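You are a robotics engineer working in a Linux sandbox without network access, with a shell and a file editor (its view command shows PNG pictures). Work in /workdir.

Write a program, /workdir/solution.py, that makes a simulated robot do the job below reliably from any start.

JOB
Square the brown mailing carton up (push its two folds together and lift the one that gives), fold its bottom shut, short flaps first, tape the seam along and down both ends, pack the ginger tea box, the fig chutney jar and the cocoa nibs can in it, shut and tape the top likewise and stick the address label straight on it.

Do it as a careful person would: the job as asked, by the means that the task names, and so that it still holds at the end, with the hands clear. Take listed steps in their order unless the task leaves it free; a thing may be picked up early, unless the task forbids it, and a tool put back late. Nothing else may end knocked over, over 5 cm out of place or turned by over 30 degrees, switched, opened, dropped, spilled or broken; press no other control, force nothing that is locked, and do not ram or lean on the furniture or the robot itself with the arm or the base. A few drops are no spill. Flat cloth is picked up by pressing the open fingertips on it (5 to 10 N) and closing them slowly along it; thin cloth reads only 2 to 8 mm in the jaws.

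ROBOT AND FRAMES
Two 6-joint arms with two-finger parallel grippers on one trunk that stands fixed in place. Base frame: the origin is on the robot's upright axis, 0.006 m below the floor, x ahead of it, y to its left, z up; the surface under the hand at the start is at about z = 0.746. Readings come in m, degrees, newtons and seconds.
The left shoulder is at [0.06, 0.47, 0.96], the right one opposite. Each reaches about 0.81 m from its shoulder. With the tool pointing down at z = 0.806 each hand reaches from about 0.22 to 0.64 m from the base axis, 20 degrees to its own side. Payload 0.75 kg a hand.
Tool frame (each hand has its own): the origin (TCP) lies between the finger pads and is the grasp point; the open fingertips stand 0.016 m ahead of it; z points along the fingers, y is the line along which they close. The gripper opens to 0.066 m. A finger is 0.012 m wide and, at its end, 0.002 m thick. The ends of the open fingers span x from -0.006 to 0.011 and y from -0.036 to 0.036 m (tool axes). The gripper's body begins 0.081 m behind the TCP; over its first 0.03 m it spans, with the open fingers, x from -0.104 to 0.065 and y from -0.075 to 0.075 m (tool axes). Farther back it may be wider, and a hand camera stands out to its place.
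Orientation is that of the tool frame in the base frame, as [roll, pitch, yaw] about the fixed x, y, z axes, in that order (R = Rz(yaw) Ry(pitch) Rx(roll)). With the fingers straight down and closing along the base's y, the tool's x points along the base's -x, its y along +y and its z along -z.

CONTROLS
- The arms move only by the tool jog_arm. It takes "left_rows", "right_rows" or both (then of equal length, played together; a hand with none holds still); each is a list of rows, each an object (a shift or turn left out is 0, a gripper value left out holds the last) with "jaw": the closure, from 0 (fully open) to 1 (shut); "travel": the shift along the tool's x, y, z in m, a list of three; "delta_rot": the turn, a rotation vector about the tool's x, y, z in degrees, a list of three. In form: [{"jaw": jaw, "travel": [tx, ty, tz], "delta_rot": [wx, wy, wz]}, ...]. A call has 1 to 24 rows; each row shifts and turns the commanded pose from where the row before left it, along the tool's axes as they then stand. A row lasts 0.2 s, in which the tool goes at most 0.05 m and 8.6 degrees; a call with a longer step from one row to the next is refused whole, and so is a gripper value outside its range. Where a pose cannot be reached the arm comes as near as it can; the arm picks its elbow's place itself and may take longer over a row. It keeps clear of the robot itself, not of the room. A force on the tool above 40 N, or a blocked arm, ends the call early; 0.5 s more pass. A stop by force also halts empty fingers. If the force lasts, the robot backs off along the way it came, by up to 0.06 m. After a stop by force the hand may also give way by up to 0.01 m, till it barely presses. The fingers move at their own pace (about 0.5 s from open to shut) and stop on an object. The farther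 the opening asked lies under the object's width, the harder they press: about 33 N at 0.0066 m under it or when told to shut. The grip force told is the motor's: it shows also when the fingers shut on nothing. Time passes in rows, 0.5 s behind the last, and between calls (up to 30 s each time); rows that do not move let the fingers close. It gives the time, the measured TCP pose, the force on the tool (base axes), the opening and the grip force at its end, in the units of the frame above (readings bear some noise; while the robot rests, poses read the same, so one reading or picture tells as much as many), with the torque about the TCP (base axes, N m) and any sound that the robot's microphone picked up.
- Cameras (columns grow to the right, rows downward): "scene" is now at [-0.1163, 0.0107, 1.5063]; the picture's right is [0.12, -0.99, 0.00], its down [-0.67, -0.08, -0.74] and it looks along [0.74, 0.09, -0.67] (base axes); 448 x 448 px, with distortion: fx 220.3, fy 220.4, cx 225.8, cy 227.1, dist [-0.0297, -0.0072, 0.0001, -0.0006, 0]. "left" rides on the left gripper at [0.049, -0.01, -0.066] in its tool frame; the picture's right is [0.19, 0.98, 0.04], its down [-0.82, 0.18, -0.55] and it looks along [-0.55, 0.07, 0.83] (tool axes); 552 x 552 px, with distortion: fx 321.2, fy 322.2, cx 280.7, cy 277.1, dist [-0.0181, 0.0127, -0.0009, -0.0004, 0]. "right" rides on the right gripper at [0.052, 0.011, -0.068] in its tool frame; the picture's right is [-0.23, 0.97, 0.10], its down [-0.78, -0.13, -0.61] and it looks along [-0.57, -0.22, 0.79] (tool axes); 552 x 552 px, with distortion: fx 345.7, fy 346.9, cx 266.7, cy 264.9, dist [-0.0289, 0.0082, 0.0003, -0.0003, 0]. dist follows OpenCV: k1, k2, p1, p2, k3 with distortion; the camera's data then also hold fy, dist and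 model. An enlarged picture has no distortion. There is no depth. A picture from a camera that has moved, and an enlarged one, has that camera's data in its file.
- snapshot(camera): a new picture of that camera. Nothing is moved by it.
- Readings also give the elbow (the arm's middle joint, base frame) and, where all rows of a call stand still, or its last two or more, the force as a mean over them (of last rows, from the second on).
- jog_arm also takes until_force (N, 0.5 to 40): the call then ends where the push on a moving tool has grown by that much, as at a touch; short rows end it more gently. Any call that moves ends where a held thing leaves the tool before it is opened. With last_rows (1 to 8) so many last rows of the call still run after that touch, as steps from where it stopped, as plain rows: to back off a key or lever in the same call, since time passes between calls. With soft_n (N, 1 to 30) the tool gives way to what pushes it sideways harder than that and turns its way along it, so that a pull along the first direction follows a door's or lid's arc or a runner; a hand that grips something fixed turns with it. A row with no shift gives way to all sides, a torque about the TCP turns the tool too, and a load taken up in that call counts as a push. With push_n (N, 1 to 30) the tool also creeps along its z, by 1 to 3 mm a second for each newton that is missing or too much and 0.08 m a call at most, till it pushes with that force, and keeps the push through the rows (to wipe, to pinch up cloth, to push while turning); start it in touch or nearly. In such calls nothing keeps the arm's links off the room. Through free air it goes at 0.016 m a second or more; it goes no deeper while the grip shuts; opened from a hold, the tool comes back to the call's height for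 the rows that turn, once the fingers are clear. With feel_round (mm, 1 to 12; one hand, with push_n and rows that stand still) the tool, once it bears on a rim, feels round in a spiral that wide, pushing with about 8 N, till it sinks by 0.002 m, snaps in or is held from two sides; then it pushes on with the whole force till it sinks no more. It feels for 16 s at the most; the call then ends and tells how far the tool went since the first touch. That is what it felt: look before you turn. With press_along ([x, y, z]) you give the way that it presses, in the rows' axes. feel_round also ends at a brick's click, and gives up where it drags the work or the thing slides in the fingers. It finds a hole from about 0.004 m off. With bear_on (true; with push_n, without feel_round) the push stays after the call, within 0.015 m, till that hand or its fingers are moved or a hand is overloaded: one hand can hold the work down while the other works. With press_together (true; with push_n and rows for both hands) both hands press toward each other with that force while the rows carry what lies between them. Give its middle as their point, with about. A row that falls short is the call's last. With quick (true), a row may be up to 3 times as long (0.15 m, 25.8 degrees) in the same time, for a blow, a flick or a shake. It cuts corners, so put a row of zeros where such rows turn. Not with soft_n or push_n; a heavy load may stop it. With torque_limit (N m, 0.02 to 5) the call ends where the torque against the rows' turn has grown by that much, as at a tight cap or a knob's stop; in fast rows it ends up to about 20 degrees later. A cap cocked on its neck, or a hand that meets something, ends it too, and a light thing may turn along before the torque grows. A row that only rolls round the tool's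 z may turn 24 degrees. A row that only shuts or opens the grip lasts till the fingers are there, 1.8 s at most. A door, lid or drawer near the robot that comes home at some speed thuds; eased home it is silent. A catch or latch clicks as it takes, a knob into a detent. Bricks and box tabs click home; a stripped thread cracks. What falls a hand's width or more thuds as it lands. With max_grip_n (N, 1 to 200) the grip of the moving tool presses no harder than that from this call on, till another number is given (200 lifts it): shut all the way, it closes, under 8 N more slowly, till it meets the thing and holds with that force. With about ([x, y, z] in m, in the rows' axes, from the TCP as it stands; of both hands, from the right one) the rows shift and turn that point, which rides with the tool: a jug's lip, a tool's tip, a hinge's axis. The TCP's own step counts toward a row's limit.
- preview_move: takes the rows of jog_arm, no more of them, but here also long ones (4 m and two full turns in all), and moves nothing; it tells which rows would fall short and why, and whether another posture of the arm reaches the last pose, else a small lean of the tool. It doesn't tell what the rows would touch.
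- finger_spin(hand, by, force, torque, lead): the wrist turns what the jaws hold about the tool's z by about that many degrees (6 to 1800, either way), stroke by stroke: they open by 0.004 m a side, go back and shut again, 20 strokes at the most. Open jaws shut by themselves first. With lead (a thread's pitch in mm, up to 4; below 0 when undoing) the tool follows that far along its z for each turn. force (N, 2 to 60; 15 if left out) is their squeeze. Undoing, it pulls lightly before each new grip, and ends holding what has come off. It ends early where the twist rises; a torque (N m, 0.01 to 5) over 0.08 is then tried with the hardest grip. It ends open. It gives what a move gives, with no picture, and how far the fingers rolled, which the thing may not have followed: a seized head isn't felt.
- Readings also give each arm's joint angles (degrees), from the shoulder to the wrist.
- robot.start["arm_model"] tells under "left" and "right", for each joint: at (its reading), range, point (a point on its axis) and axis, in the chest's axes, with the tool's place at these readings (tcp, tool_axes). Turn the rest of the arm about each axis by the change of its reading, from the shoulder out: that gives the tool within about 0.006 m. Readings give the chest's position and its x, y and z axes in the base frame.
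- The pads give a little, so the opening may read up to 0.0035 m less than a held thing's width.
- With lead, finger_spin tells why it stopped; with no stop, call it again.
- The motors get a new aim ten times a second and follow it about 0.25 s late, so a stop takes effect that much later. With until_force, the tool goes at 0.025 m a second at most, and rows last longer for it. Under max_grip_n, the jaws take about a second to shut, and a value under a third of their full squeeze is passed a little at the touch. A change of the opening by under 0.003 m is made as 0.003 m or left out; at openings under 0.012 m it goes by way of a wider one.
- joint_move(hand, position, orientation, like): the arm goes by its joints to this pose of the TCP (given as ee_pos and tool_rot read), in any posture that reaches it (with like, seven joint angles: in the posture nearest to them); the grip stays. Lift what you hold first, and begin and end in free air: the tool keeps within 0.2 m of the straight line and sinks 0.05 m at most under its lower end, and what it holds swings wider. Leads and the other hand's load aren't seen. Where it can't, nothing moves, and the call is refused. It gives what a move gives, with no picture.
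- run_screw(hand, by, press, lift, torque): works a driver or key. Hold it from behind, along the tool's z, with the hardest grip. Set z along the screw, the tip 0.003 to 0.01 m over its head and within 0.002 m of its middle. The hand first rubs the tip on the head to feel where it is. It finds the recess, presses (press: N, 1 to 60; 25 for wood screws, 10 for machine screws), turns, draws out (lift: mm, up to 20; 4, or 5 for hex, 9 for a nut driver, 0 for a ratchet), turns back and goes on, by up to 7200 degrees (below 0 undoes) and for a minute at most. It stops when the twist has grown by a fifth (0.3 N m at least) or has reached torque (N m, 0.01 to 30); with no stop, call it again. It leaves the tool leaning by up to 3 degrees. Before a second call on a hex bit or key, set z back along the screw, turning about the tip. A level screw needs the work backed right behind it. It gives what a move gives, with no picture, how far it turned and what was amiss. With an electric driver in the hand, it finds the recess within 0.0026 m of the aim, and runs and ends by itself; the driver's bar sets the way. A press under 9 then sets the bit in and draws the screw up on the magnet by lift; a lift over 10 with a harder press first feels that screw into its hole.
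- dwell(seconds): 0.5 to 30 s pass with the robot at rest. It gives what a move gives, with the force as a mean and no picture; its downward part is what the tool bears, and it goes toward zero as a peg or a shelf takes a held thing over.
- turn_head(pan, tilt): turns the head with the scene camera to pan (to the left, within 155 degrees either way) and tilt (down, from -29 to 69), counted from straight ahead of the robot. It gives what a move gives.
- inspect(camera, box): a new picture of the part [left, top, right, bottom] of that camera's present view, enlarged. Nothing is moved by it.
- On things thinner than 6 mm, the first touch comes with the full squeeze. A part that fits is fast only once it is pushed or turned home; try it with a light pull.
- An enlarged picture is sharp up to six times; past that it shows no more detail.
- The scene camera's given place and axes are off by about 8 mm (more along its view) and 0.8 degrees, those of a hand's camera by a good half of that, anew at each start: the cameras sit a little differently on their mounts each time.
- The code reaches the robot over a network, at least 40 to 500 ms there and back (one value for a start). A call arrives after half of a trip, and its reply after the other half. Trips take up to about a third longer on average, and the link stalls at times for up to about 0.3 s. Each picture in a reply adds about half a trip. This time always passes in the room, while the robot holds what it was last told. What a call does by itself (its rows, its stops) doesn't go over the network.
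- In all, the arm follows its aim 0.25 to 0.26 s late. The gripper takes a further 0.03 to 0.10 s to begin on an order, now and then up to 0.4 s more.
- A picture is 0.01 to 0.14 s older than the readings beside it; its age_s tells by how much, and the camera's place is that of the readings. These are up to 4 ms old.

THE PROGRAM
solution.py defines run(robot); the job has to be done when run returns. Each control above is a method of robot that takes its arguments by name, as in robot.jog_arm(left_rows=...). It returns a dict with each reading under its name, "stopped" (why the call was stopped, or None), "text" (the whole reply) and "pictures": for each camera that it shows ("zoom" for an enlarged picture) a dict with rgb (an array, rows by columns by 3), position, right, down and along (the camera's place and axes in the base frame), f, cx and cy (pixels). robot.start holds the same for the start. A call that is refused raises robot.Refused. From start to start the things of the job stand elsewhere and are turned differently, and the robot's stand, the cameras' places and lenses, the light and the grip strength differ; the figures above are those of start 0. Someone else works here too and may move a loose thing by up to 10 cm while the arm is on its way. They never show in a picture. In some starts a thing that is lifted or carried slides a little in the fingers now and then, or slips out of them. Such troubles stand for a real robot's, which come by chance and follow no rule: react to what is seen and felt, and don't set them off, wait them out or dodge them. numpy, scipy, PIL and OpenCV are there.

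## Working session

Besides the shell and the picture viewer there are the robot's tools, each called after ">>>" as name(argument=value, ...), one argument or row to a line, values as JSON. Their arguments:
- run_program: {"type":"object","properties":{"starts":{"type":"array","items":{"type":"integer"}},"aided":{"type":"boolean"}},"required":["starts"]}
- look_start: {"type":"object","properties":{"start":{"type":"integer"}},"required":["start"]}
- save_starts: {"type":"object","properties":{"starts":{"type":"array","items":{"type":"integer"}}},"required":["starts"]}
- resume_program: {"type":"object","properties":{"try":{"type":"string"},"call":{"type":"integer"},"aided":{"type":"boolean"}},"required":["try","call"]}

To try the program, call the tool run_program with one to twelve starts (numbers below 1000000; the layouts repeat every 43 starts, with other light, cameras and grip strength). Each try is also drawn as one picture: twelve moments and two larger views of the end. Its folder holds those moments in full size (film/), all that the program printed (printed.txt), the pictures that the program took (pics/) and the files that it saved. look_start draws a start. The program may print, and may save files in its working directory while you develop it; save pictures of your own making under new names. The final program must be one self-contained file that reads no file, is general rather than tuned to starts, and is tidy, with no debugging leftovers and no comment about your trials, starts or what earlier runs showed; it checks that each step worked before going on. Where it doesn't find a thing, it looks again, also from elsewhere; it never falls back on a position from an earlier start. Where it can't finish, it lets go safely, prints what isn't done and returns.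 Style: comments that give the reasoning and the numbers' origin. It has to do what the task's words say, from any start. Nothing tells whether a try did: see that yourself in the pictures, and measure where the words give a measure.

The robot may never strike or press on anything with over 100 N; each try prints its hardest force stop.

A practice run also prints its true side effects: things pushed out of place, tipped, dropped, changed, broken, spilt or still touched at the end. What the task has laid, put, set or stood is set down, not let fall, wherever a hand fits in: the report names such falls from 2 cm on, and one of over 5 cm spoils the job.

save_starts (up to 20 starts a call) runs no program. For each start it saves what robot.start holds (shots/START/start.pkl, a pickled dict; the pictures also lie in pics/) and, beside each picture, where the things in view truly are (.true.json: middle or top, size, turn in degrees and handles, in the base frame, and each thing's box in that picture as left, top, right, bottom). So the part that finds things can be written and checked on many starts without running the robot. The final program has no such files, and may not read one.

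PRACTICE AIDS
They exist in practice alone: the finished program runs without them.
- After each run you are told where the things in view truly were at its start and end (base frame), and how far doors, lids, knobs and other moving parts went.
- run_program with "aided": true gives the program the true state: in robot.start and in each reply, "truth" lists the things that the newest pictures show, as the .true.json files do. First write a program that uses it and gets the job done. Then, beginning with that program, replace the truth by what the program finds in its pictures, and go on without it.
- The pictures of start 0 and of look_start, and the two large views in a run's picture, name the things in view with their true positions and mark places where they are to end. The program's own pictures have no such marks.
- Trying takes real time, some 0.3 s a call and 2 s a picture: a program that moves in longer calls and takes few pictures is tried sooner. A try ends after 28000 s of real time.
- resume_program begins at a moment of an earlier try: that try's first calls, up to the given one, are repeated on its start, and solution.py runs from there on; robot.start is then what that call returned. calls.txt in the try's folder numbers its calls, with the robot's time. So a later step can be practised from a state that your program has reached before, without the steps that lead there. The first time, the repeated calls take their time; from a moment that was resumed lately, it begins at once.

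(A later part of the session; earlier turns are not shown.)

>>> run_program(
  starts=[130,131,132,133,134,136,138,139,144,146],
  aided=true,
)

```text
start 130: the program ran to its end; ended at 1321 s after 480 calls; force stops 0; side effects: none; picture: runs/108_start130/film.png
truly, at the start (base frame, m): brown mailing carton middle [0.405, -0.277, 0.744], turned -91.0 degrees; ginger tea box middle [0.296, 0.013, 0.774], turned -72.0 degrees; brown mailing carton inside top [0.36, -0.277, 0.821], turned -91.0 degrees; fig chutney jar middle [0.393, -0.051, 0.775], turned -123.0 degrees; cocoa nibs can middle [0.431, 0.079, 0.78], turned -90.0 degrees; address label middle [0.521, -0.009, 0.817], turned -107.0 degrees; label feeder middle [0.546, -0.017, 0.78], turned -107.0 degrees; brown mailing carton left bottom flap middle [0.32, -0.241, 0.751], turned to 0.0 degrees (shut 90.0, open 0.0); brown mailing carton left wall middle [0.405, -0.242, 0.751], turned to 2.0 degrees (shut 90.0, open 0.0); brown mailing carton front bottom flap middle [0.316, -0.276, 0.744], turned to 0.0 degrees (shut 90.0, open 0.0); brown mailing carton back bottom flap middle [0.314, -0.426, 0.753], turned to 0.3 degrees (shut 90.0, open 0.0); brown mailing carton back wall middle [0.403, -0.427, 0.753], turned to 178.0 degrees (shut 90.0, open 0.0); brown mailing carton left top flap middle [0.49, -0.243, 0.751], turned to 0.0 degrees (shut 90.0, open 0.0); brown mailing carton front top flap middle [0.494, -0.278, 0.744], turned to 0.0 degrees (shut 90.0, open 0.0); brown mailing carton back top flap middle [0.492, -0.428, 0.753], turned to 0.0 degrees (shut 90.0, open 0.0); carton leaflet middle [0.701, -0.418, 0.875], turned -94.0 degrees
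truly, at the end (base frame, m): brown mailing carton middle [0.422, -0.213, 0.795], turned -72.0 degrees; ginger tea box middle [0.378, -0.259, 0.78], turned 4.0 degrees; fig chutney jar middle [0.296, -0.229, 0.781], turned 94.0 degrees; cocoa nibs can middle [0.349, -0.201, 0.787], turned -94.0 degrees; address label middle [0.335, -0.243, 0.847], turned -159.0 degrees; red tape gun middle [0.355, -0.647, 0.771], turned -60.0 degrees; brown mailing carton right top flap middle [0.371, -0.307, 0.841], turned to 89.9 degrees (shut 90.0, open 0.0); brown mailing carton right wall middle [0.383, -0.343, 0.795], turned to 89.7 degrees (shut 90.0, open 0.0)
truly, parts that move: brown mailing carton left bottom flap turns from 90 (shut) to 0 (open) degrees: 0 at the start, 0 to 92.4 on the way, 89.7 at the end; brown mailing carton left wall turns from 90 (shut) to 0 (open) degrees: 2 at the start, 2 to 135 on the way, 89.7 at the end; brown mailing carton front bottom flap turns from 90 (shut) to 0 (open) degrees: 0 at the start, 0 to 90.3 on the way, 90 at the end; brown mailing carton back bottom flap turns from 90 (shut) to 0 (open) degrees: 0.3 at the start, 0.3 to 90.3 on the way, 90 at the end; brown mailing carton back wall turns from 90 (shut) to 0 (open) degrees: 178 at the start, 45 to 178 on the way, 90.3 at the end; brown mailing carton left top flap turns from 90 (shut) to 0 (open) degrees: 0 at the start, 0 to 97.8 on the way, 89.9 at the end; brown mailing carton front top flap turns from 90 (shut) to 0 (open) degrees: 0 at the start, 0 to 90.3 on the way, 90.2 at the end; brown mailing carton back top flap turns from 90 (shut) to 0 (open) degrees: 0 at the start, -0.4 to 90.8 on the way, 90.2 at the end
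TROUBLE n=227 tape: the tape does not run along the seam and down both ends
Trying again, as the tape does not run along the seam and down both ends.
The end

start 131: the program ran to its end; ended at 958 s after 448 calls; force stops 0; side effects: none; picture: runs/108_start131/film.png
truly, at the start (base frame, m): ginger tea box middle [0.279, 0.022, 0.778], turned 71.0 degrees; brown mailing carton inside top [0.269, -0.286, 0.825], turned -88.0 degrees; fig chutney jar middle [0.354, -0.038, 0.78], turned -92.0 degrees; cocoa nibs can middle [0.392, 0.022, 0.782], turned -105.0 degrees; address label middle [0.505, 0.017, 0.822], turned -119.0 degrees; brown mailing carton back top flap middle [0.406, -0.433, 0.758], turned to 0.0 degrees (shut 90.0, open 0.0); brown mailing carton back wall middle [0.317, -0.435, 0.758], turned to 178.0 degrees (shut 90.0, open 0.0); brown mailing carton back bottom flap middle [0.229, -0.437, 0.758], turned to 0.0 degrees (shut 90.0, open 0.0); carton leaflet middle [0.634, -0.341, 0.88], turned -104.0 degrees; brown mailing carton front top flap middle [0.402, -0.283, 0.749], turned to 0.0 degrees (shut 90.0, open 0.0); brown mailing carton left top flap middle [0.397, -0.248, 0.755], turned to 0.0 degrees (shut 90.0, open 0.0); brown mailing carton left wall middle [0.312, -0.25, 0.755], turned to 2.0 degrees (shut 90.0, open 0.0); red tape gun middle [0.235, -0.655, 0.776], turned -14.0 degrees; brown mailing carton left bottom flap middle [0.227, -0.252, 0.755], turned to 0.0 degrees (shut 90.0, open 0.0)
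truly, at the end (base frame, m): brown mailing carton middle [0.409, -0.192, 0.799], turned -75.0 degrees; ginger tea box middle [0.352, -0.233, 0.785], turned 179.0 degrees; fig chutney jar middle [0.522, -0.198, 0.78], turned 29.0 degrees; cocoa nibs can middle [0.343, -0.161, 0.789], turned -84.0 degrees; address label middle [0.505, 0.017, 0.822], turned -119.0 degrees; red tape gun middle [0.232, -0.664, 0.776], turned -14.0 degrees; brown mailing carton right top flap middle [0.363, -0.32, 0.884], turned to -0.0 degrees (shut 90.0, open 0.0); brown mailing carton right wall middle [0.363, -0.32, 0.799], turned to 89.8 degrees (shut 90.0, open 0.0)
truly, parts that move: brown mailing carton back top flap turns from 90 (shut) to 0 (open) degrees: 0 at the start, -0.1 to 2.8 on the way, 0.1 at the end; brown mailing carton back wall turns from 90 (shut) to 0 (open) degrees: 178 at the start, 45 to 178 on the way, 90.2 at the end; brown mailing carton back bottom flap turns from 90 (shut) to 0 (open) degrees: 0 at the start, 0 to 90.3 on the way, 90.2 at the end; brown mailing carton front top flap turns from 90 (shut) to 0 (open) degrees: 0 at the start, 0 to 4.2 on the way, 1 at the end; brown mailing carton left top flap turns from 90 (shut) to 0 (open) degrees: 0 at the start, 0 to 0 on the way, -0 at the end; brown mailing carton left wall turns from 90 (shut) to 0 (open) degrees: 2 at the start, 2 to 135 on the way, 89.8 at the end; brown mailing carton left bottom flap turns from 90 (shut) to 0 (open) degrees: 0 at the start, 0 to 96.5 on the way, 89.9 at the end; brown mailing carton front bottom flap turns from 90 (shut) to 0 (open) degrees: 0 at the start, 0 to 90.3 on the way, 90.2 at the end
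TROUBLE n=173 tape lay_strip enter: the right hand has no room or no reach for its way
Trying again, as the right hand has no room or no reach for its way.
TROUBLE n=332 pack find: the fig chutney jar is not to be seen as it should be
Trying again, as the fig chutney jar is not to be seen as it should be.
TROUBLE n=361 pack find: the fig chutney jar is not to be seen as it should be
Trying again, as the fig chutney jar is not to be seen as it should be.
TROUBLE n=390 pack find: the fig chutney jar is not to be seen as it should be
Trying again, as the fig chutney jar is not to be seen as it should be.
TROUBLE n=419 pack find: the fig chutney jar is not to be seen as it should be
Trying again, as the fig chutney jar is not to be seen as it should be.
TROUBLE n=448 pack find: the fig chutney jar is not to be seen as it should be
Stopped in 9 pack the fig chutney jar

start 132: the program ran to its end; ended at 967 s after 436 calls; force stops 0; side effects: none; picture: runs/108_start132/film.png
truly, at the start (base frame, m): brown mailing carton middle [0.411, -0.128, 0.746], turned -84.0 degrees; ginger tea box middle [0.304, 0.188, 0.773], turned -94.0 degrees; brown mailing carton inside top [0.367, -0.133, 0.823], turned -84.0 degrees; fig chutney jar middle [0.39, 0.102, 0.777], turned -91.0 degrees; cocoa nibs can middle [0.382, 0.24, 0.78], turned -103.0 degrees; address label middle [0.525, 0.162, 0.819], turned -98.0 degrees; brown mailing carton left bottom flap middle [0.323, -0.102, 0.752], turned to 0.0 degrees (shut 90.0, open 0.0); brown mailing carton front bottom flap middle [0.323, -0.138, 0.746], turned to 0.0 degrees (shut 90.0, open 0.0); brown mailing carton left wall middle [0.407, -0.093, 0.752], turned to 2.0 degrees (shut 90.0, open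 0.0); label feeder middle [0.551, 0.158, 0.782], turned -98.0 degrees; brown mailing carton left top flap middle [0.492, -0.084, 0.752], turned to 0.0 degrees (shut 90.0, open 0.0); brown mailing carton back bottom flap middle [0.339, -0.287, 0.755], turned to 0.0 degrees (shut 90.0, open 0.0); brown mailing carton front top flap middle [0.499, -0.118, 0.746], turned to 0.0 degrees (shut 90.0, open 0.0); brown mailing carton back wall middle [0.427, -0.277, 0.755], turned to 178.0 degrees (shut 90.0, open 0.0); brown mailing carton back top flap middle [0.516, -0.267, 0.755], turned to 0.0 degrees (shut 90.0, open 0.0); carton leaflet middle [0.721, -0.156, 0.877], turned -86.0 degrees
truly, at the end (base frame, m): ginger tea box middle [0.304, 0.188, 0.773], turned -94.0 degrees; brown mailing carton inside top [0.367, -0.133, 0.823], turned -84.0 degrees; fig chutney jar middle [0.39, 0.102, 0.777], turned -91.0 degrees; cocoa nibs can middle [0.382, 0.24, 0.78], turned -103.0 degrees; address label middle [0.525, 0.162, 0.819], turned -98.0 degrees; red tape gun middle [0.419, -0.467, 0.773], turned 21.0 degrees
truly, parts that move: brown mailing carton left bottom flap turns from 90 (shut) to 0 (open) degrees: 0 at the start, 0 to 0 on the way, 0 at the end; brown mailing carton front bottom flap turns from 90 (shut) to 0 (open) degrees: 0 at the start, 0 to 0 on the way, 0 at the end; brown mailing carton left wall turns from 90 (shut) to 0 (open) degrees: 2 at the start, 2 to 2 on the way, 2 at the end; brown mailing carton left top flap turns from 90 (shut) to 0 (open) degrees: 0 at the start, 0 to 0 on the way, 0 at the end; brown mailing carton back bottom flap turns from 90 (shut) to 0 (open) degrees: 0 at the start, 0 to 0 on the way, 0 at the end; brown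 mailing carton front top flap turns from 90 (shut) to 0 (open) degrees: 0 at the start, 0 to 0 on the way, 0 at the end; brown mailing carton back wall turns from 90 (shut) to 0 (open) degrees: 178 at the start, 178 to 178 on the way, 178 at the end; brown mailing carton back top flap turns from 90 (shut) to 0 (open) degrees: 0 at the start, 0 to 0 on the way, 0 at the end
TROUBLE n=84 survey locate: the leaflet is nowhere to be seen
Trying again, as the leaflet is nowhere to be seen.
TROUBLE n=172 survey locate: the leaflet is nowhere to be seen
Trying again, as the leaflet is nowhere to be seen.
TROUBLE n=260 survey locate: the leaflet is nowhere to be seen
Trying again, as the leaflet is nowhere to be seen.
TROUBLE n=348 survey locate: the leaflet is nowhere to be seen
Trying again, as the leaflet is nowhere to be seen.
TROUBLE n=436 survey locate: the leaflet is nowhere to be seen
Stopped in 0 find the things

start 133: the program ran to its end; ended at 431 s after 216 calls; force stops 0; side effects: gift chutney was dropped, not set down; fig chutney jar was let fall 8 cm into its place; picture: runs/108_start133/film.png
truly, at the start (base frame, m): brown mailing carton middle [0.481, -0.216, 0.746], turned -104.0 degrees; ginger tea box middle [0.374, 0.075, 0.774], turned -54.0 degrees; brown mailing carton inside top [0.438, -0.205, 0.822], turned -104.0 degrees; fig chutney jar middle [0.465, 0.042, 0.777], turned -108.0 degrees; cocoa nibs can middle [0.458, 0.189, 0.782], turned -136.0 degrees; address label middle [0.607, 0.073, 0.819], turned -76.0 degrees; brown mailing carton back bottom flap middle [0.359, -0.34, 0.755], turned to 0.0 degrees (shut 90.0, open 0.0); brown mailing carton front bottom flap middle [0.395, -0.195, 0.746], turned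 to 0.0 degrees (shut 90.0, open 0.0); brown mailing carton left bottom flap middle [0.407, -0.162, 0.752], turned to 0.0 degrees (shut 90.0, open 0.0); brown mailing carton back wall middle [0.445, -0.362, 0.755], turned to 178.0 degrees (shut 90.0, open 0.0); brown mailing carton left wall middle [0.49, -0.182, 0.752], turned to 2.0 degrees (shut 90.0, open 0.0); label feeder middle [0.632, 0.079, 0.781], turned -76.0 degrees; brown mailing carton back top flap middle [0.531, -0.383, 0.755], turned to 0.0 degrees (shut 90.0, open 0.0); brown mailing carton front top flap middle [0.568, -0.238, 0.746], turned to 0.0 degrees (shut 90.0, open 0.0); brown mailing carton left top flap middle [0.572, -0.203, 0.752], turned to 0.0 degrees (shut 90.0, open 0.0); red tape gun middle [0.399, -0.568, 0.773], turned -15.0 degrees
truly, at the end (base frame, m): brown mailing carton middle [0.481, -0.216, 0.746], turned -104.0 degrees; ginger tea box middle [0.615, -0.6, 0.774], turned 167.0 degrees; brown mailing carton inside top [0.438, -0.205, 0.822], turned -104.0 degrees; fig chutney jar middle [0.522, 0.118, 0.769], turned -45.0 degrees; cocoa nibs can middle [0.458, 0.189, 0.782], turned -136.0 degrees; address label middle [0.607, 0.073, 0.819], turned -76.0 degrees; red tape gun middle [0.399, -0.568, 0.773], turned -15.0 degrees; brown mailing carton right bottom flap middle [0.354, -0.375, 0.748], turned to -0.0 degrees (shut 90.0, open 0.0)
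truly, parts that move: brown mailing carton back bottom flap turns from 90 (shut) to 0 (open) degrees: 0 at the start, 0 to 0 on the way, 0 at the end; brown mailing carton front bottom flap turns from 90 (shut) to 0 (open) degrees: 0 at the start, 0 to 0 on the way, 0 at the end; brown mailing carton left bottom flap turns from 90 (shut) to 0 (open) degrees: 0 at the start, 0 to 0 on the way, 0 at the end; brown mailing carton back wall turns from 90 (shut) to 0 (open) degrees: 178 at the start, 178 to 178 on the way, 178 at the end; brown mailing carton left wall turns from 90 (shut) to 0 (open) degrees: 2 at the start, 2 to 2 on the way, 2 at the end; brown mailing carton back top flap turns from 90 (shut) to 0 (open) degrees: 0 at the start, 0 to 0 on the way, 0 at the end; brown mailing carton front top flap turns from 90 (shut) to 0 (open) degrees: 0 at the start, 0 to 0 on the way, 0 at the end; brown mailing carton left top flap turns from 90 (shut) to 0 (open) degrees: 0 at the start, 0 to 0 on the way, 0 at the end
TROUBLE n=88 square_up make_room clear bring pick trace _logged_play play: a move was stopped: stopped in row 9 (left hand): the held thing left the tool; the commanded pose is now the measured one
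Trying again, as a move was stopped: stopped in row 9 (left hand): the held thing left the tool; the commanded pose is now the measured one.
TROUBLE n=120 square_up make_room clear bring pick hover find: the fig chutney jar is not to be seen as it should be
Trying again, as the fig chutney jar is not to be seen as it should be.
TROUBLE n=152 square_up make_room clear bring pick hover find: the fig chutney jar is not to be seen as it should be
Trying again, as the fig chutney jar is not to be seen as it should be.
TROUBLE n=184 square_up make_room clear bring pick hover find: the fig chutney jar is not to be seen as it should be
Trying again, as the fig chutney jar is not to be seen as it should be.
TROUBLE n=216 square_up make_room clear bring pick hover find: the fig chutney jar is not to be seen as it should be
Stopped in 1 square the carton up

start 134: the program ran to its end; ended at 900 s after 420 calls; force stops 0; side effects: none; picture: runs/108_start134/film.png
truly, at the start (base frame, m): brown mailing carton middle [0.369, -0.336, 0.74], turned -85.0 degrees; ginger tea box middle [0.266, -0.006, 0.77], turned -122.0 degrees; brown mailing carton inside top [0.324, -0.34, 0.817], turned -85.0 degrees; fig chutney jar middle [0.413, -0.089, 0.772], turned -102.0 degrees; cocoa nibs can middle [0.365, 0.008, 0.776], turned -103.0 degrees; address label middle [0.521, -0.028, 0.814], turned -84.0 degrees; brown mailing carton back bottom flap middle [0.294, -0.494, 0.75], turned to 0.0 degrees (shut 90.0, open 0.0); brown mailing carton back wall middle [0.382, -0.486, 0.75], turned to 178.0 degrees (shut 90.0, open 0.0); brown mailing carton front bottom flap middle [0.28, -0.344, 0.74], turned to 0.0 degrees (shut 90.0, open 0.0); brown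 mailing carton left bottom flap middle [0.281, -0.309, 0.747], turned to 0.0 degrees (shut 90.0, open 0.0); brown mailing carton left wall middle [0.365, -0.301, 0.747], turned to 2.0 degrees (shut 90.0, open 0.0); brown mailing carton back top flap middle [0.471, -0.478, 0.75], turned to 0.0 degrees (shut 90.0, open 0.0); brown mailing carton front top flap middle [0.457, -0.328, 0.74], turned to 0.0 degrees (shut 90.0, open 0.0); brown mailing carton left top flap middle [0.45, -0.294, 0.747], turned to 0.0 degrees (shut 90.0, open 0.0); label feeder middle [0.546, -0.026, 0.776], turned -84.0 degrees; carton leaflet middle [0.675, -0.357, 0.871], turned -95.0 degrees
truly, at the end (base frame, m): brown mailing carton middle [0.424, -0.209, 0.791], turned -78.0 degrees; ginger tea box middle [0.375, -0.251, 0.777], turned -1.0 degrees; brown mailing carton inside top [0.349, -0.226, 0.746], turned -78.0 degrees; fig chutney jar middle [0.54, -0.16, 0.772], turned -38.0 degrees; cocoa nibs can middle [0.535, -0.263, 0.776], turned 11.0 degrees; address label middle [0.521, -0.028, 0.814], turned -84.0 degrees; red tape gun middle [0.38, -0.78, 0.768], turned -68.0 degrees; brown mailing carton right top flap middle [0.373, -0.337, 0.876], turned to 0.0 degrees (shut 90.0, open 0.0); brown mailing carton right wall middle [0.373, -0.337, 0.791], turned to 88.8 degrees (shut 90.0, open 0.0); brown mailing carton back top flap middle [0.275, -0.245, 0.88], turned to 0.1 degrees (shut 90.0, open 0.0)
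truly, parts that move: brown mailing carton back bottom flap turns from 90 (shut) to 0 (open) degrees: 0 at the start, 0 to 90.3 on the way, 90.2 at the end; brown mailing carton back wall turns from 90 (shut) to 0 (open) degrees: 178 at the start, 47.1 to 178 on the way, 91.2 at the end; brown mailing carton front bottom flap turns from 90 (shut) to 0 (open) degrees: 0 at the start, 0 to 90.3 on the way, 90.2 at the end; brown mailing carton left bottom flap turns from 90 (shut) to 0 (open) degrees: 0 at the start, 0 to 96 on the way, 89.8 at the end; brown mailing carton left wall turns from 90 (shut) to 0 (open) degrees: 2 at the start, 2 to 132.9 on the way, 88.8 at the end; brown mailing carton back top flap turns from 90 (shut) to 0 (open) degrees: 0 at the start, -0.3 to 2 on the way, 0.1 at the end; brown mailing carton front top flap turns from 90 (shut) to 0 (open) degrees: 0 at the start, 0 to 5.4 on the way, 0.9 at the end; brown mailing carton left top flap turns from 90 (shut) to 0 (open) degrees: 0 at the start, 0 to 0 on the way, -0 at the end
TROUBLE n=304 pack find: the cocoa nibs can is not to be seen as it should be
Trying again, as the cocoa nibs can is not to be seen as it should be.
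TROUBLE n=333 pack find: the cocoa nibs can is not to be seen as it should be
Trying again, as the cocoa nibs can is not to be seen as it should be.
TROUBLE n=362 pack find: the cocoa nibs can is not to be seen as it should be
Trying again, as the cocoa nibs can is not to be seen as it should be.
TROUBLE n=391 pack find: the cocoa nibs can is not to be seen as it should be
Trying again, as the cocoa nibs can is not to be seen as it should be.
TROUBLE n=420 pack find: the cocoa nibs can is not to be seen as it should be
Stopped in 8 pack the cocoa nibs can

start 136: the program ran to its end; ended at 864 s after 400 calls; force stops 0; side effects: none; picture: runs/108_start136/film.png
truly, at the start (base frame, m): brown mailing carton middle [0.357, -0.229, 0.748], turned -100.0 degrees; ginger tea box middle [0.3, 0.059, 0.775], turned 54.0 degrees; brown mailing carton inside top [0.313, -0.221, 0.825], turned -100.0 degrees; fig chutney jar middle [0.397, -0.012, 0.78], turned -106.0 degrees; cocoa nibs can middle [0.397, 0.07, 0.782], turned -91.0 degrees; address label middle [0.55, 0.031, 0.822], turned -98.0 degrees; brown mailing carton left wall middle [0.362, -0.194, 0.755], turned to 2.0 degrees (shut 90.0, open 0.0); brown mailing carton left bottom flap middle [0.279, -0.18, 0.755], turned to 0.0 degrees (shut 90.0, open 0.0); brown mailing carton front bottom flap middle [0.269, -0.214, 0.748], turned to 0.0 degrees (shut 90.0, open 0.0); brown mailing carton back wall middle [0.332, -0.376, 0.758], turned to 178.0 degrees (shut 90.0, open 0.0); brown mailing carton left top flap middle [0.446, -0.208, 0.755], turned to 0.0 degrees (shut 90.0, open 0.0); brown mailing carton front top flap middle [0.444, -0.243, 0.748], turned to 0.0 degrees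 (shut 90.0, open 0.0); brown mailing carton back bottom flap middle [0.244, -0.362, 0.758], turned to 0.0 degrees (shut 90.0, open 0.0); brown mailing carton back top flap middle [0.419, -0.391, 0.758], turned to 0.0 degrees (shut 90.0, open 0.0); label feeder middle [0.576, 0.028, 0.784], turned -98.0 degrees; carton leaflet middle [0.67, -0.384, 0.879], turned -108.0 degrees
truly, at the end (base frame, m): brown mailing carton middle [0.424, -0.199, 0.799], turned -76.0 degrees; ginger tea box middle [0.562, -0.182, 0.775], turned 30.0 degrees; fig chutney jar middle [0.519, -0.084, 0.78], turned -36.0 degrees; cocoa nibs can middle [0.538, -0.302, 0.782], turned -132.0 degrees; address label middle [0.55, 0.031, 0.822], turned -98.0 degrees; red tape gun middle [0.248, -0.647, 0.776], turned -1.0 degrees; brown mailing carton right top flap middle [0.376, -0.326, 0.884], turned to 0.0 degrees (shut 90.0, open 0.0); brown mailing carton right wall middle [0.376, -0.327, 0.799], turned to 89.6 degrees (shut 90.0, open 0.0)
truly, parts that move: brown mailing carton left wall turns from 90 (shut) to 0 (open) degrees: 2 at the start, 2 to 129.7 on the way, 89.6 at the end; brown mailing carton left bottom flap turns from 90 (shut) to 0 (open) degrees: 0 at the start, 0 to 93.7 on the way, 89.9 at the end; brown mailing carton front bottom flap turns from 90 (shut) to 0 (open) degrees: 0 at the start, 0 to 90.3 on the way, 90.2 at the end; brown mailing carton back wall turns from 90 (shut) to 0 (open) degrees: 178 at the start, 50.3 to 178 on the way, 90.4 at the end; brown mailing carton left top flap turns from 90 (shut) to 0 (open) degrees: 0 at the start, 0 to 0 on the way, -0 at the end; brown mailing carton front top flap turns from 90 (shut) to 0 (open) degrees: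 0 at the start, -0.3 to 3.2 on the way, 0.9 at the end; brown mailing carton back bottom flap turns from 90 (shut) to 0 (open) degrees: 0 at the start, 0 to 90.3 on the way, 90.2 at the end; brown mailing carton back top flap turns from 90 (shut) to 0 (open) degrees: 0 at the start, -0.2 to 2.4 on the way, 0.4 at the end
TROUBLE n=168 tape lay_strip enter: the right hand has no room or no reach for its way
Trying again, as the right hand has no room or no reach for its way.
TROUBLE n=284 pack find: the ginger tea box is not to be seen as it should be
Trying again, as the ginger tea box is not to be seen as it should be.
TROUBLE n=313 pack find: the ginger tea box is not to be seen as it should be
Trying again, as the ginger tea box is not to be seen as it should be.
TROUBLE n=342 pack find: the ginger tea box is not to be seen as it should be
Trying again, as the ginger tea box is not to be seen as it should be.
TROUBLE n=371 pack find: the ginger tea box is not to be seen as it should be
Trying again, as the ginger tea box is not to be seen as it should be.
TROUBLE n=400 pack find: the ginger tea box is not to be seen as it should be
Stopped in 7 pack the ginger tea box

start 138: the program ran to its end; ended at 1243 s after 465 calls; force stops 0; side effects: none; picture: runs/108_start138/film.png
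truly, at the start (base frame, m): brown mailing carton middle [0.479, -0.203, 0.749], turned -89.0 degrees; ginger tea box middle [0.266, 0.028, 0.778], turned 115.0 degrees; brown mailing carton inside top [0.434, -0.204, 0.826], turned -89.0 degrees; fig chutney jar middle [0.346, 0.07, 0.78], turned -51.0 degrees; cocoa nibs can middle [0.354, 0.16, 0.783], turned -92.0 degrees; address label middle [0.511, 0.117, 0.822], turned -47.0 degrees; brown mailing carton back wall middle [0.482, -0.353, 0.758], turned to 178.0 degrees (shut 90.0, open 0.0); brown mailing carton back bottom flap middle [0.393, -0.355, 0.758], turned to 0.0 degrees (shut 90.0, open 0.0); label feeder middle [0.53, 0.135, 0.785], turned -47.0 degrees; brown mailing carton front bottom flap middle [0.39, -0.205, 0.749], turned to 0.0 degrees (shut 90.0, open 0.0); brown mailing carton left bottom flap middle [0.393, -0.169, 0.755], turned to 0.0 degrees (shut 90.0, open 0.0); brown mailing carton left wall middle [0.478, -0.168, 0.755], turned to 2.0 degrees (shut 90.0, open 0.0); brown mailing carton back top flap middle [0.571, -0.351, 0.758], turned to 0.0 degrees (shut 90.0, open 0.0); brown mailing carton front top flap middle [0.567, -0.201, 0.749], turned to 0.0 degrees (shut 90.0, open 0.0); brown mailing carton left top flap middle [0.563, -0.166, 0.755], turned to 0.0 degrees (shut 90.0, open 0.0); red tape gun middle [0.545, -0.573, 0.776], turned 34.0 degrees
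truly, at the end (base frame, m): brown mailing carton middle [0.429, -0.195, 0.799], turned -72.0 degrees; ginger tea box middle [0.373, -0.246, 0.785], turned -177.0 degrees; fig chutney jar middle [0.309, -0.209, 0.786], turned 137.0 degrees; cocoa nibs can middle [0.357, -0.174, 0.79], turned 176.0 degrees; address label middle [0.34, -0.228, 0.852], turned -162.0 degrees
truly, parts that move: brown mailing carton back wall turns from 90 (shut) to 0 (open) degrees: 178 at the start, 49.9 to 178 on the way, 91.5 at the end; brown mailing carton back bottom flap turns from 90 (shut) to 0 (open) degrees: 0 at the start, 0 to 90.3 on the way, 90 at the end; brown mailing carton front bottom flap turns from 90 (shut) to 0 (open) degrees: 0 at the start, 0 to 90.5 on the way, 90 at the end; brown mailing carton left bottom flap turns from 90 (shut) to 0 (open) degrees: 0 at the start, 0 to 97.5 on the way, 89.7 at the end; brown mailing carton left wall turns from 90 (shut) to 0 (open) degrees: 2 at the start, 2 to 130.1 on the way, 88.5 at the end; brown mailing carton back top flap turns from 90 (shut) to 0 (open) degrees: 0 at the start, -0.7 to 90.7 on the way, 90.2 at the end; brown mailing carton front top flap turns from 90 (shut) to 0 (open) degrees: 0 at the start, 0 to 90.3 on the way, 90.2 at the end; brown mailing carton left top flap turns from 90 (shut) to 0 (open) degrees: 0 at the start, 0 to 101.2 on the way, 89.9 at the end
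TROUBLE n=292 pack bring pick grip: the jaws did not close on the cocoa nibs can
Trying again, as the jaws did not close on the cocoa nibs can.
The end

start 139: the program ran to its end; ended at 1254 s after 415 calls; force stops 0; side effects: none; picture: runs/108_start139/film.png
truly, at the start (base frame, m): brown mailing carton middle [0.456, -0.216, 0.75], turned -102.0 degrees; ginger tea box middle [0.284, -0.028, 0.778], turned -121.0 degrees; brown mailing carton inside top [0.412, -0.206, 0.827], turned -102.0 degrees; fig chutney jar middle [0.372, 0.014, 0.782], turned -98.0 degrees; cocoa nibs can middle [0.399, 0.091, 0.785], turned -113.0 degrees; address label middle [0.505, 0.065, 0.824], turned -98.0 degrees; brown mailing carton back wall middle [0.425, -0.362, 0.76], turned to 178.0 degrees (shut 90.0, open 0.0); brown mailing carton back bottom flap middle [0.338, -0.344, 0.76], turned to 0.0 degrees (shut 90.0, open 0.0); brown mailing carton left wall middle [0.463, -0.181, 0.757], turned to 2.0 degrees (shut 90.0, open 0.0); brown mailing carton front bottom flap middle [0.369, -0.197, 0.75], turned to 0.0 degrees (shut 90.0, open 0.0); brown mailing carton back top flap middle [0.512, -0.381, 0.76], turned to 0.0 degrees (shut 90.0, open 0.0); brown mailing carton left bottom flap middle [0.38, -0.164, 0.757], turned to 0.0 degrees (shut 90.0, open 0.0); label feeder middle [0.531, 0.062, 0.786], turned -98.0 degrees; brown mailing carton front top flap middle [0.543, -0.234, 0.75], turned to 0.0 degrees (shut 90.0, open 0.0); brown mailing carton left top flap middle [0.546, -0.199, 0.757], turned to 0.0 degrees (shut 90.0, open 0.0); carton leaflet middle [0.736, -0.333, 0.881], turned -96.0 degrees
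truly, at the end (base frame, m): brown mailing carton middle [0.419, -0.186, 0.801], turned -75.0 degrees; ginger tea box middle [0.368, -0.229, 0.784], turned 1.0 degrees; fig chutney jar middle [0.291, -0.197, 0.787], turned 84.0 degrees; cocoa nibs can middle [0.349, -0.16, 0.792], turned -1.0 degrees; address label middle [0.329, -0.213, 0.854], turned -161.0 degrees; red tape gun middle [0.398, -0.595, 0.778], turned -30.0 degrees
truly, parts that move: brown mailing carton back wall turns from 90 (shut) to 0 (open) degrees: 178 at the start, 45 to 178 on the way, 90.7 at the end; brown mailing carton back bottom flap turns from 90 (shut) to 0 (open) degrees: 0 at the start, 0 to 90.3 on the way, 90 at the end; brown mailing carton left wall turns from 90 (shut) to 0 (open) degrees: 2 at the start, 2 to 135 on the way, 89.3 at the end; brown mailing carton front bottom flap turns from 90 (shut) to 0 (open) degrees: 0 at the start, 0 to 90.3 on the way, 90 at the end; brown mailing carton back top flap turns from 90 (shut) to 0 (open) degrees: 0 at the start, -2.2 to 90.3 on the way, 90.2 at the end; brown mailing carton left bottom flap turns from 90 (shut) to 0 (open) degrees: 0 at the start, 0 to 91.6 on the way, 89.7 at the end; brown mailing carton front top flap turns from 90 (shut) to 0 (open) degrees: 0 at the start, 0 to 90.3 on the way, 90.2 at the end; brown mailing carton left top flap turns from 90 (shut) to 0 (open) degrees: 0 at the start, 0 to 92.5 on the way, 89.9 at the end
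The end

start 144: the program ran to its end; ended at 1098 s after 422 calls; force stops 0; side effects: none; picture: runs/108_start144/film.png
truly, at the start (base frame, m): brown mailing carton middle [0.38, -0.234, 0.745], turned -98.0 degrees; ginger tea box middle [0.264, 0.061, 0.772], turned -89.0 degrees; brown mailing carton inside top [0.335, -0.228, 0.822], turned -98.0 degrees; fig chutney jar middle [0.365, 0.007, 0.776], turned -82.0 degrees; cocoa nibs can middle [0.34, 0.11, 0.781], turned -89.0 degrees; address label middle [0.498, 0.045, 0.818], turned -118.0 degrees; label feeder middle [0.521, 0.032, 0.781], turned -118.0 degrees; brown mailing carton left wall middle [0.384, -0.199, 0.751], turned to 2.0 degrees (shut 90.0, open 0.0); brown mailing carton left bottom flap middle [0.3, -0.188, 0.751], turned to 0.0 degrees (shut 90.0, open 0.0); brown mailing carton front bottom flap middle [0.292, -0.222, 0.745], turned to 0.0 degrees (shut 90.0, open 0.0); brown mailing carton back wall middle [0.359, -0.382, 0.754], turned to 178.0 degrees (shut 90.0, open 0.0); brown mailing carton back bottom flap middle [0.271, -0.37, 0.754], turned to 0.0 degrees (shut 90.0, open 0.0); brown mailing carton left top flap middle [0.469, -0.211, 0.751], turned to 0.0 degrees (shut 90.0, open 0.0); brown mailing carton front top flap middle [0.468, -0.246, 0.745], turned to 0.0 degrees (shut 90.0, open 0.0); brown mailing carton back top flap middle [0.447, -0.395, 0.754], turned to 0.0 degrees (shut 90.0, open 0.0); carton leaflet middle [0.648, -0.298, 0.876], turned -97.0 degrees
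truly, at the end (base frame, m): brown mailing carton middle [0.432, -0.192, 0.796], turned -73.0 degrees; ginger tea box middle [0.388, -0.244, 0.779], turned 3.0 degrees; fig chutney jar middle [0.313, -0.208, 0.782], turned 45.0 degrees; cocoa nibs can middle [0.366, -0.177, 0.788], turned -63.0 degrees; address label middle [0.343, -0.219, 0.849], turned -163.0 degrees; red tape gun middle [0.301, -0.707, 0.772], turned -65.0 degrees
truly, parts that move: brown mailing carton left wall turns from 90 (shut) to 0 (open) degrees: 2 at the start, 2 to 128.4 on the way, 89.5 at the end; brown mailing carton left bottom flap turns from 90 (shut) to 0 (open) degrees: 0 at the start, 0 to 94.6 on the way, 89.7 at the end; brown mailing carton front bottom flap turns from 90 (shut) to 0 (open) degrees: 0 at the start, 0 to 90.3 on the way, 90 at the end; brown mailing carton back wall turns from 90 (shut) to 0 (open) degrees: 178 at the start, 51.6 to 178 on the way, 90.5 at the end; brown mailing carton back bottom flap turns from 90 (shut) to 0 (open) degrees: 0 at the start, 0 to 90.3 on the way, 90 at the end; brown mailing carton left top flap turns from 90 (shut) to 0 (open) degrees: 0 at the start, 0 to 90 on the way, 89.9 at the end; brown mailing carton front top flap turns from 90 (shut) to 0 (open) degrees: 0 at the start, -0.5 to 90.3 on the way, 90 at the end; brown mailing carton back top flap turns from 90 (shut) to 0 (open) degrees: 0 at the start, -1.2 to 90.3 on the way, 90.2 at the end
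The end

start 146: the program ran to its end; ended at 1123 s after 422 calls; force stops 2, the hardest at 53 N; side effects: none; picture: runs/108_start146/film.png
truly, at the start (base frame, m): brown mailing carton middle [0.414, -0.112, 0.744], turned -89.0 degrees; ginger tea box middle [0.217, 0.195, 0.774], turned -88.0 degrees; brown mailing carton inside top [0.369, -0.113, 0.821], turned -89.0 degrees; fig chutney jar middle [0.298, 0.149, 0.776], turned -53.0 degrees; cocoa nibs can middle [0.287, 0.214, 0.782], turned -131.0 degrees; address label middle [0.42, 0.239, 0.818], turned -100.0 degrees; brown mailing carton left bottom flap middle [0.328, -0.079, 0.751], turned to 0.0 degrees (shut 90.0, open 0.0); brown mailing carton front bottom flap middle [0.325, -0.114, 0.744], turned to 0.0 degrees (shut 90.0, open 0.0); brown mailing carton left wall middle [0.413, -0.077, 0.751], turned to 2.0 degrees (shut 90.0, open 0.0); brown mailing carton left top flap middle [0.498, -0.075, 0.751], turned to 0.0 degrees (shut 90.0, open 0.0); brown mailing carton back bottom flap middle [0.329, -0.264, 0.754], turned to 0.0 degrees (shut 90.0, open 0.0); brown mailing carton front top flap middle [0.503, -0.11, 0.744], turned to 0.0 degrees (shut 90.0, open 0.0); brown mailing carton back wall middle [0.417, -0.262, 0.754], turned to 178.0 degrees (shut 90.0, open 0.0); brown mailing carton back top flap middle [0.506, -0.26, 0.754], turned to 0.0 degrees (shut 90.0, open 0.0); label feeder middle [0.446, 0.235, 0.78], turned -100.0 degrees; carton leaflet middle [0.681, -0.133, 0.875], turned -99.0 degrees
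truly, at the end (base frame, m): brown mailing carton middle [0.439, -0.17, 0.795], turned -71.0 degrees; ginger tea box middle [0.386, -0.22, 0.781], turned -174.0 degrees; fig chutney jar middle [0.317, -0.186, 0.782], turned 74.0 degrees; cocoa nibs can middle [0.364, -0.147, 0.789], turned -103.0 degrees; address label middle [0.345, -0.204, 0.848], turned -160.0 degrees; label feeder middle [0.446, 0.235, 0.78], turned -100.0 degrees; red tape gun middle [0.387, -0.429, 0.772], turned -29.0 degrees
truly, parts that move: brown mailing carton left bottom flap turns from 90 (shut) to 0 (open) degrees: 0 at the start, 0 to 95.5 on the way, 89.7 at the end; brown mailing carton front bottom flap turns from 90 (shut) to 0 (open) degrees: 0 at the start, 0 to 90.3 on the way, 90 at the end; brown mailing carton left wall turns from 90 (shut) to 0 (open) degrees: 2 at the start, 2 to 130.4 on the way, 89.8 at the end; brown mailing carton left top flap turns from 90 (shut) to 0 (open) degrees: 0 at the start, 0 to 90 on the way, 89.9 at the end; brown mailing carton back bottom flap turns from 90 (shut) to 0 (open) degrees: 0 at the start, 0 to 90.3 on the way, 90 at the end; brown mailing carton front top flap turns from 90 (shut) to 0 (open) degrees: 0 at the start, -0.4 to 90.3 on the way, 90.2 at the end; brown mailing carton back wall turns from 90 (shut) to 0 (open) degrees: 178 at the start, 49.6 to 178 on the way, 90.2 at the end; brown mailing carton back top flap turns from 90 (shut) to 0 (open) degrees: 0 at the start, -0.1 to 90.3 on the way, 90.2 at the end
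TROUBLE n=221 pack draw_out trace _logged_play play: a move was stopped: stopped in row 22 (left hand): the force on the tool passed its limit at 41 N (the readings are from after the stop); the commanded pose is now the measured one
Trying again, as a move was stopped: stopped in row 22 (left hand): the force on the tool passed its limit at 41 N (the readings are from after the stop); the commanded pose is now the measured one.
TROUBLE n=232 pack draw_out trace _logged_play play: a move was stopped: stopped in row 18 (left hand): the force on the tool passed its limit at 53 N (the readings are from after the stop); the commanded pose is now the measured one
Trying again, as a move was stopped: stopped in row 18 (left hand): the force on the tool passed its limit at 53 N (the readings are from after the stop); the commanded pose is now the measured one.
TROUBLE n=280 pack pick trace _logged_play play: a move was stopped: stopped in row 5 (right hand): the held thing left the tool; the commanded pose is now the measured one
Trying again, as a move was stopped: stopped in row 5 (right hand): the held thing left the tool; the commanded pose is now the measured one.
The end
```

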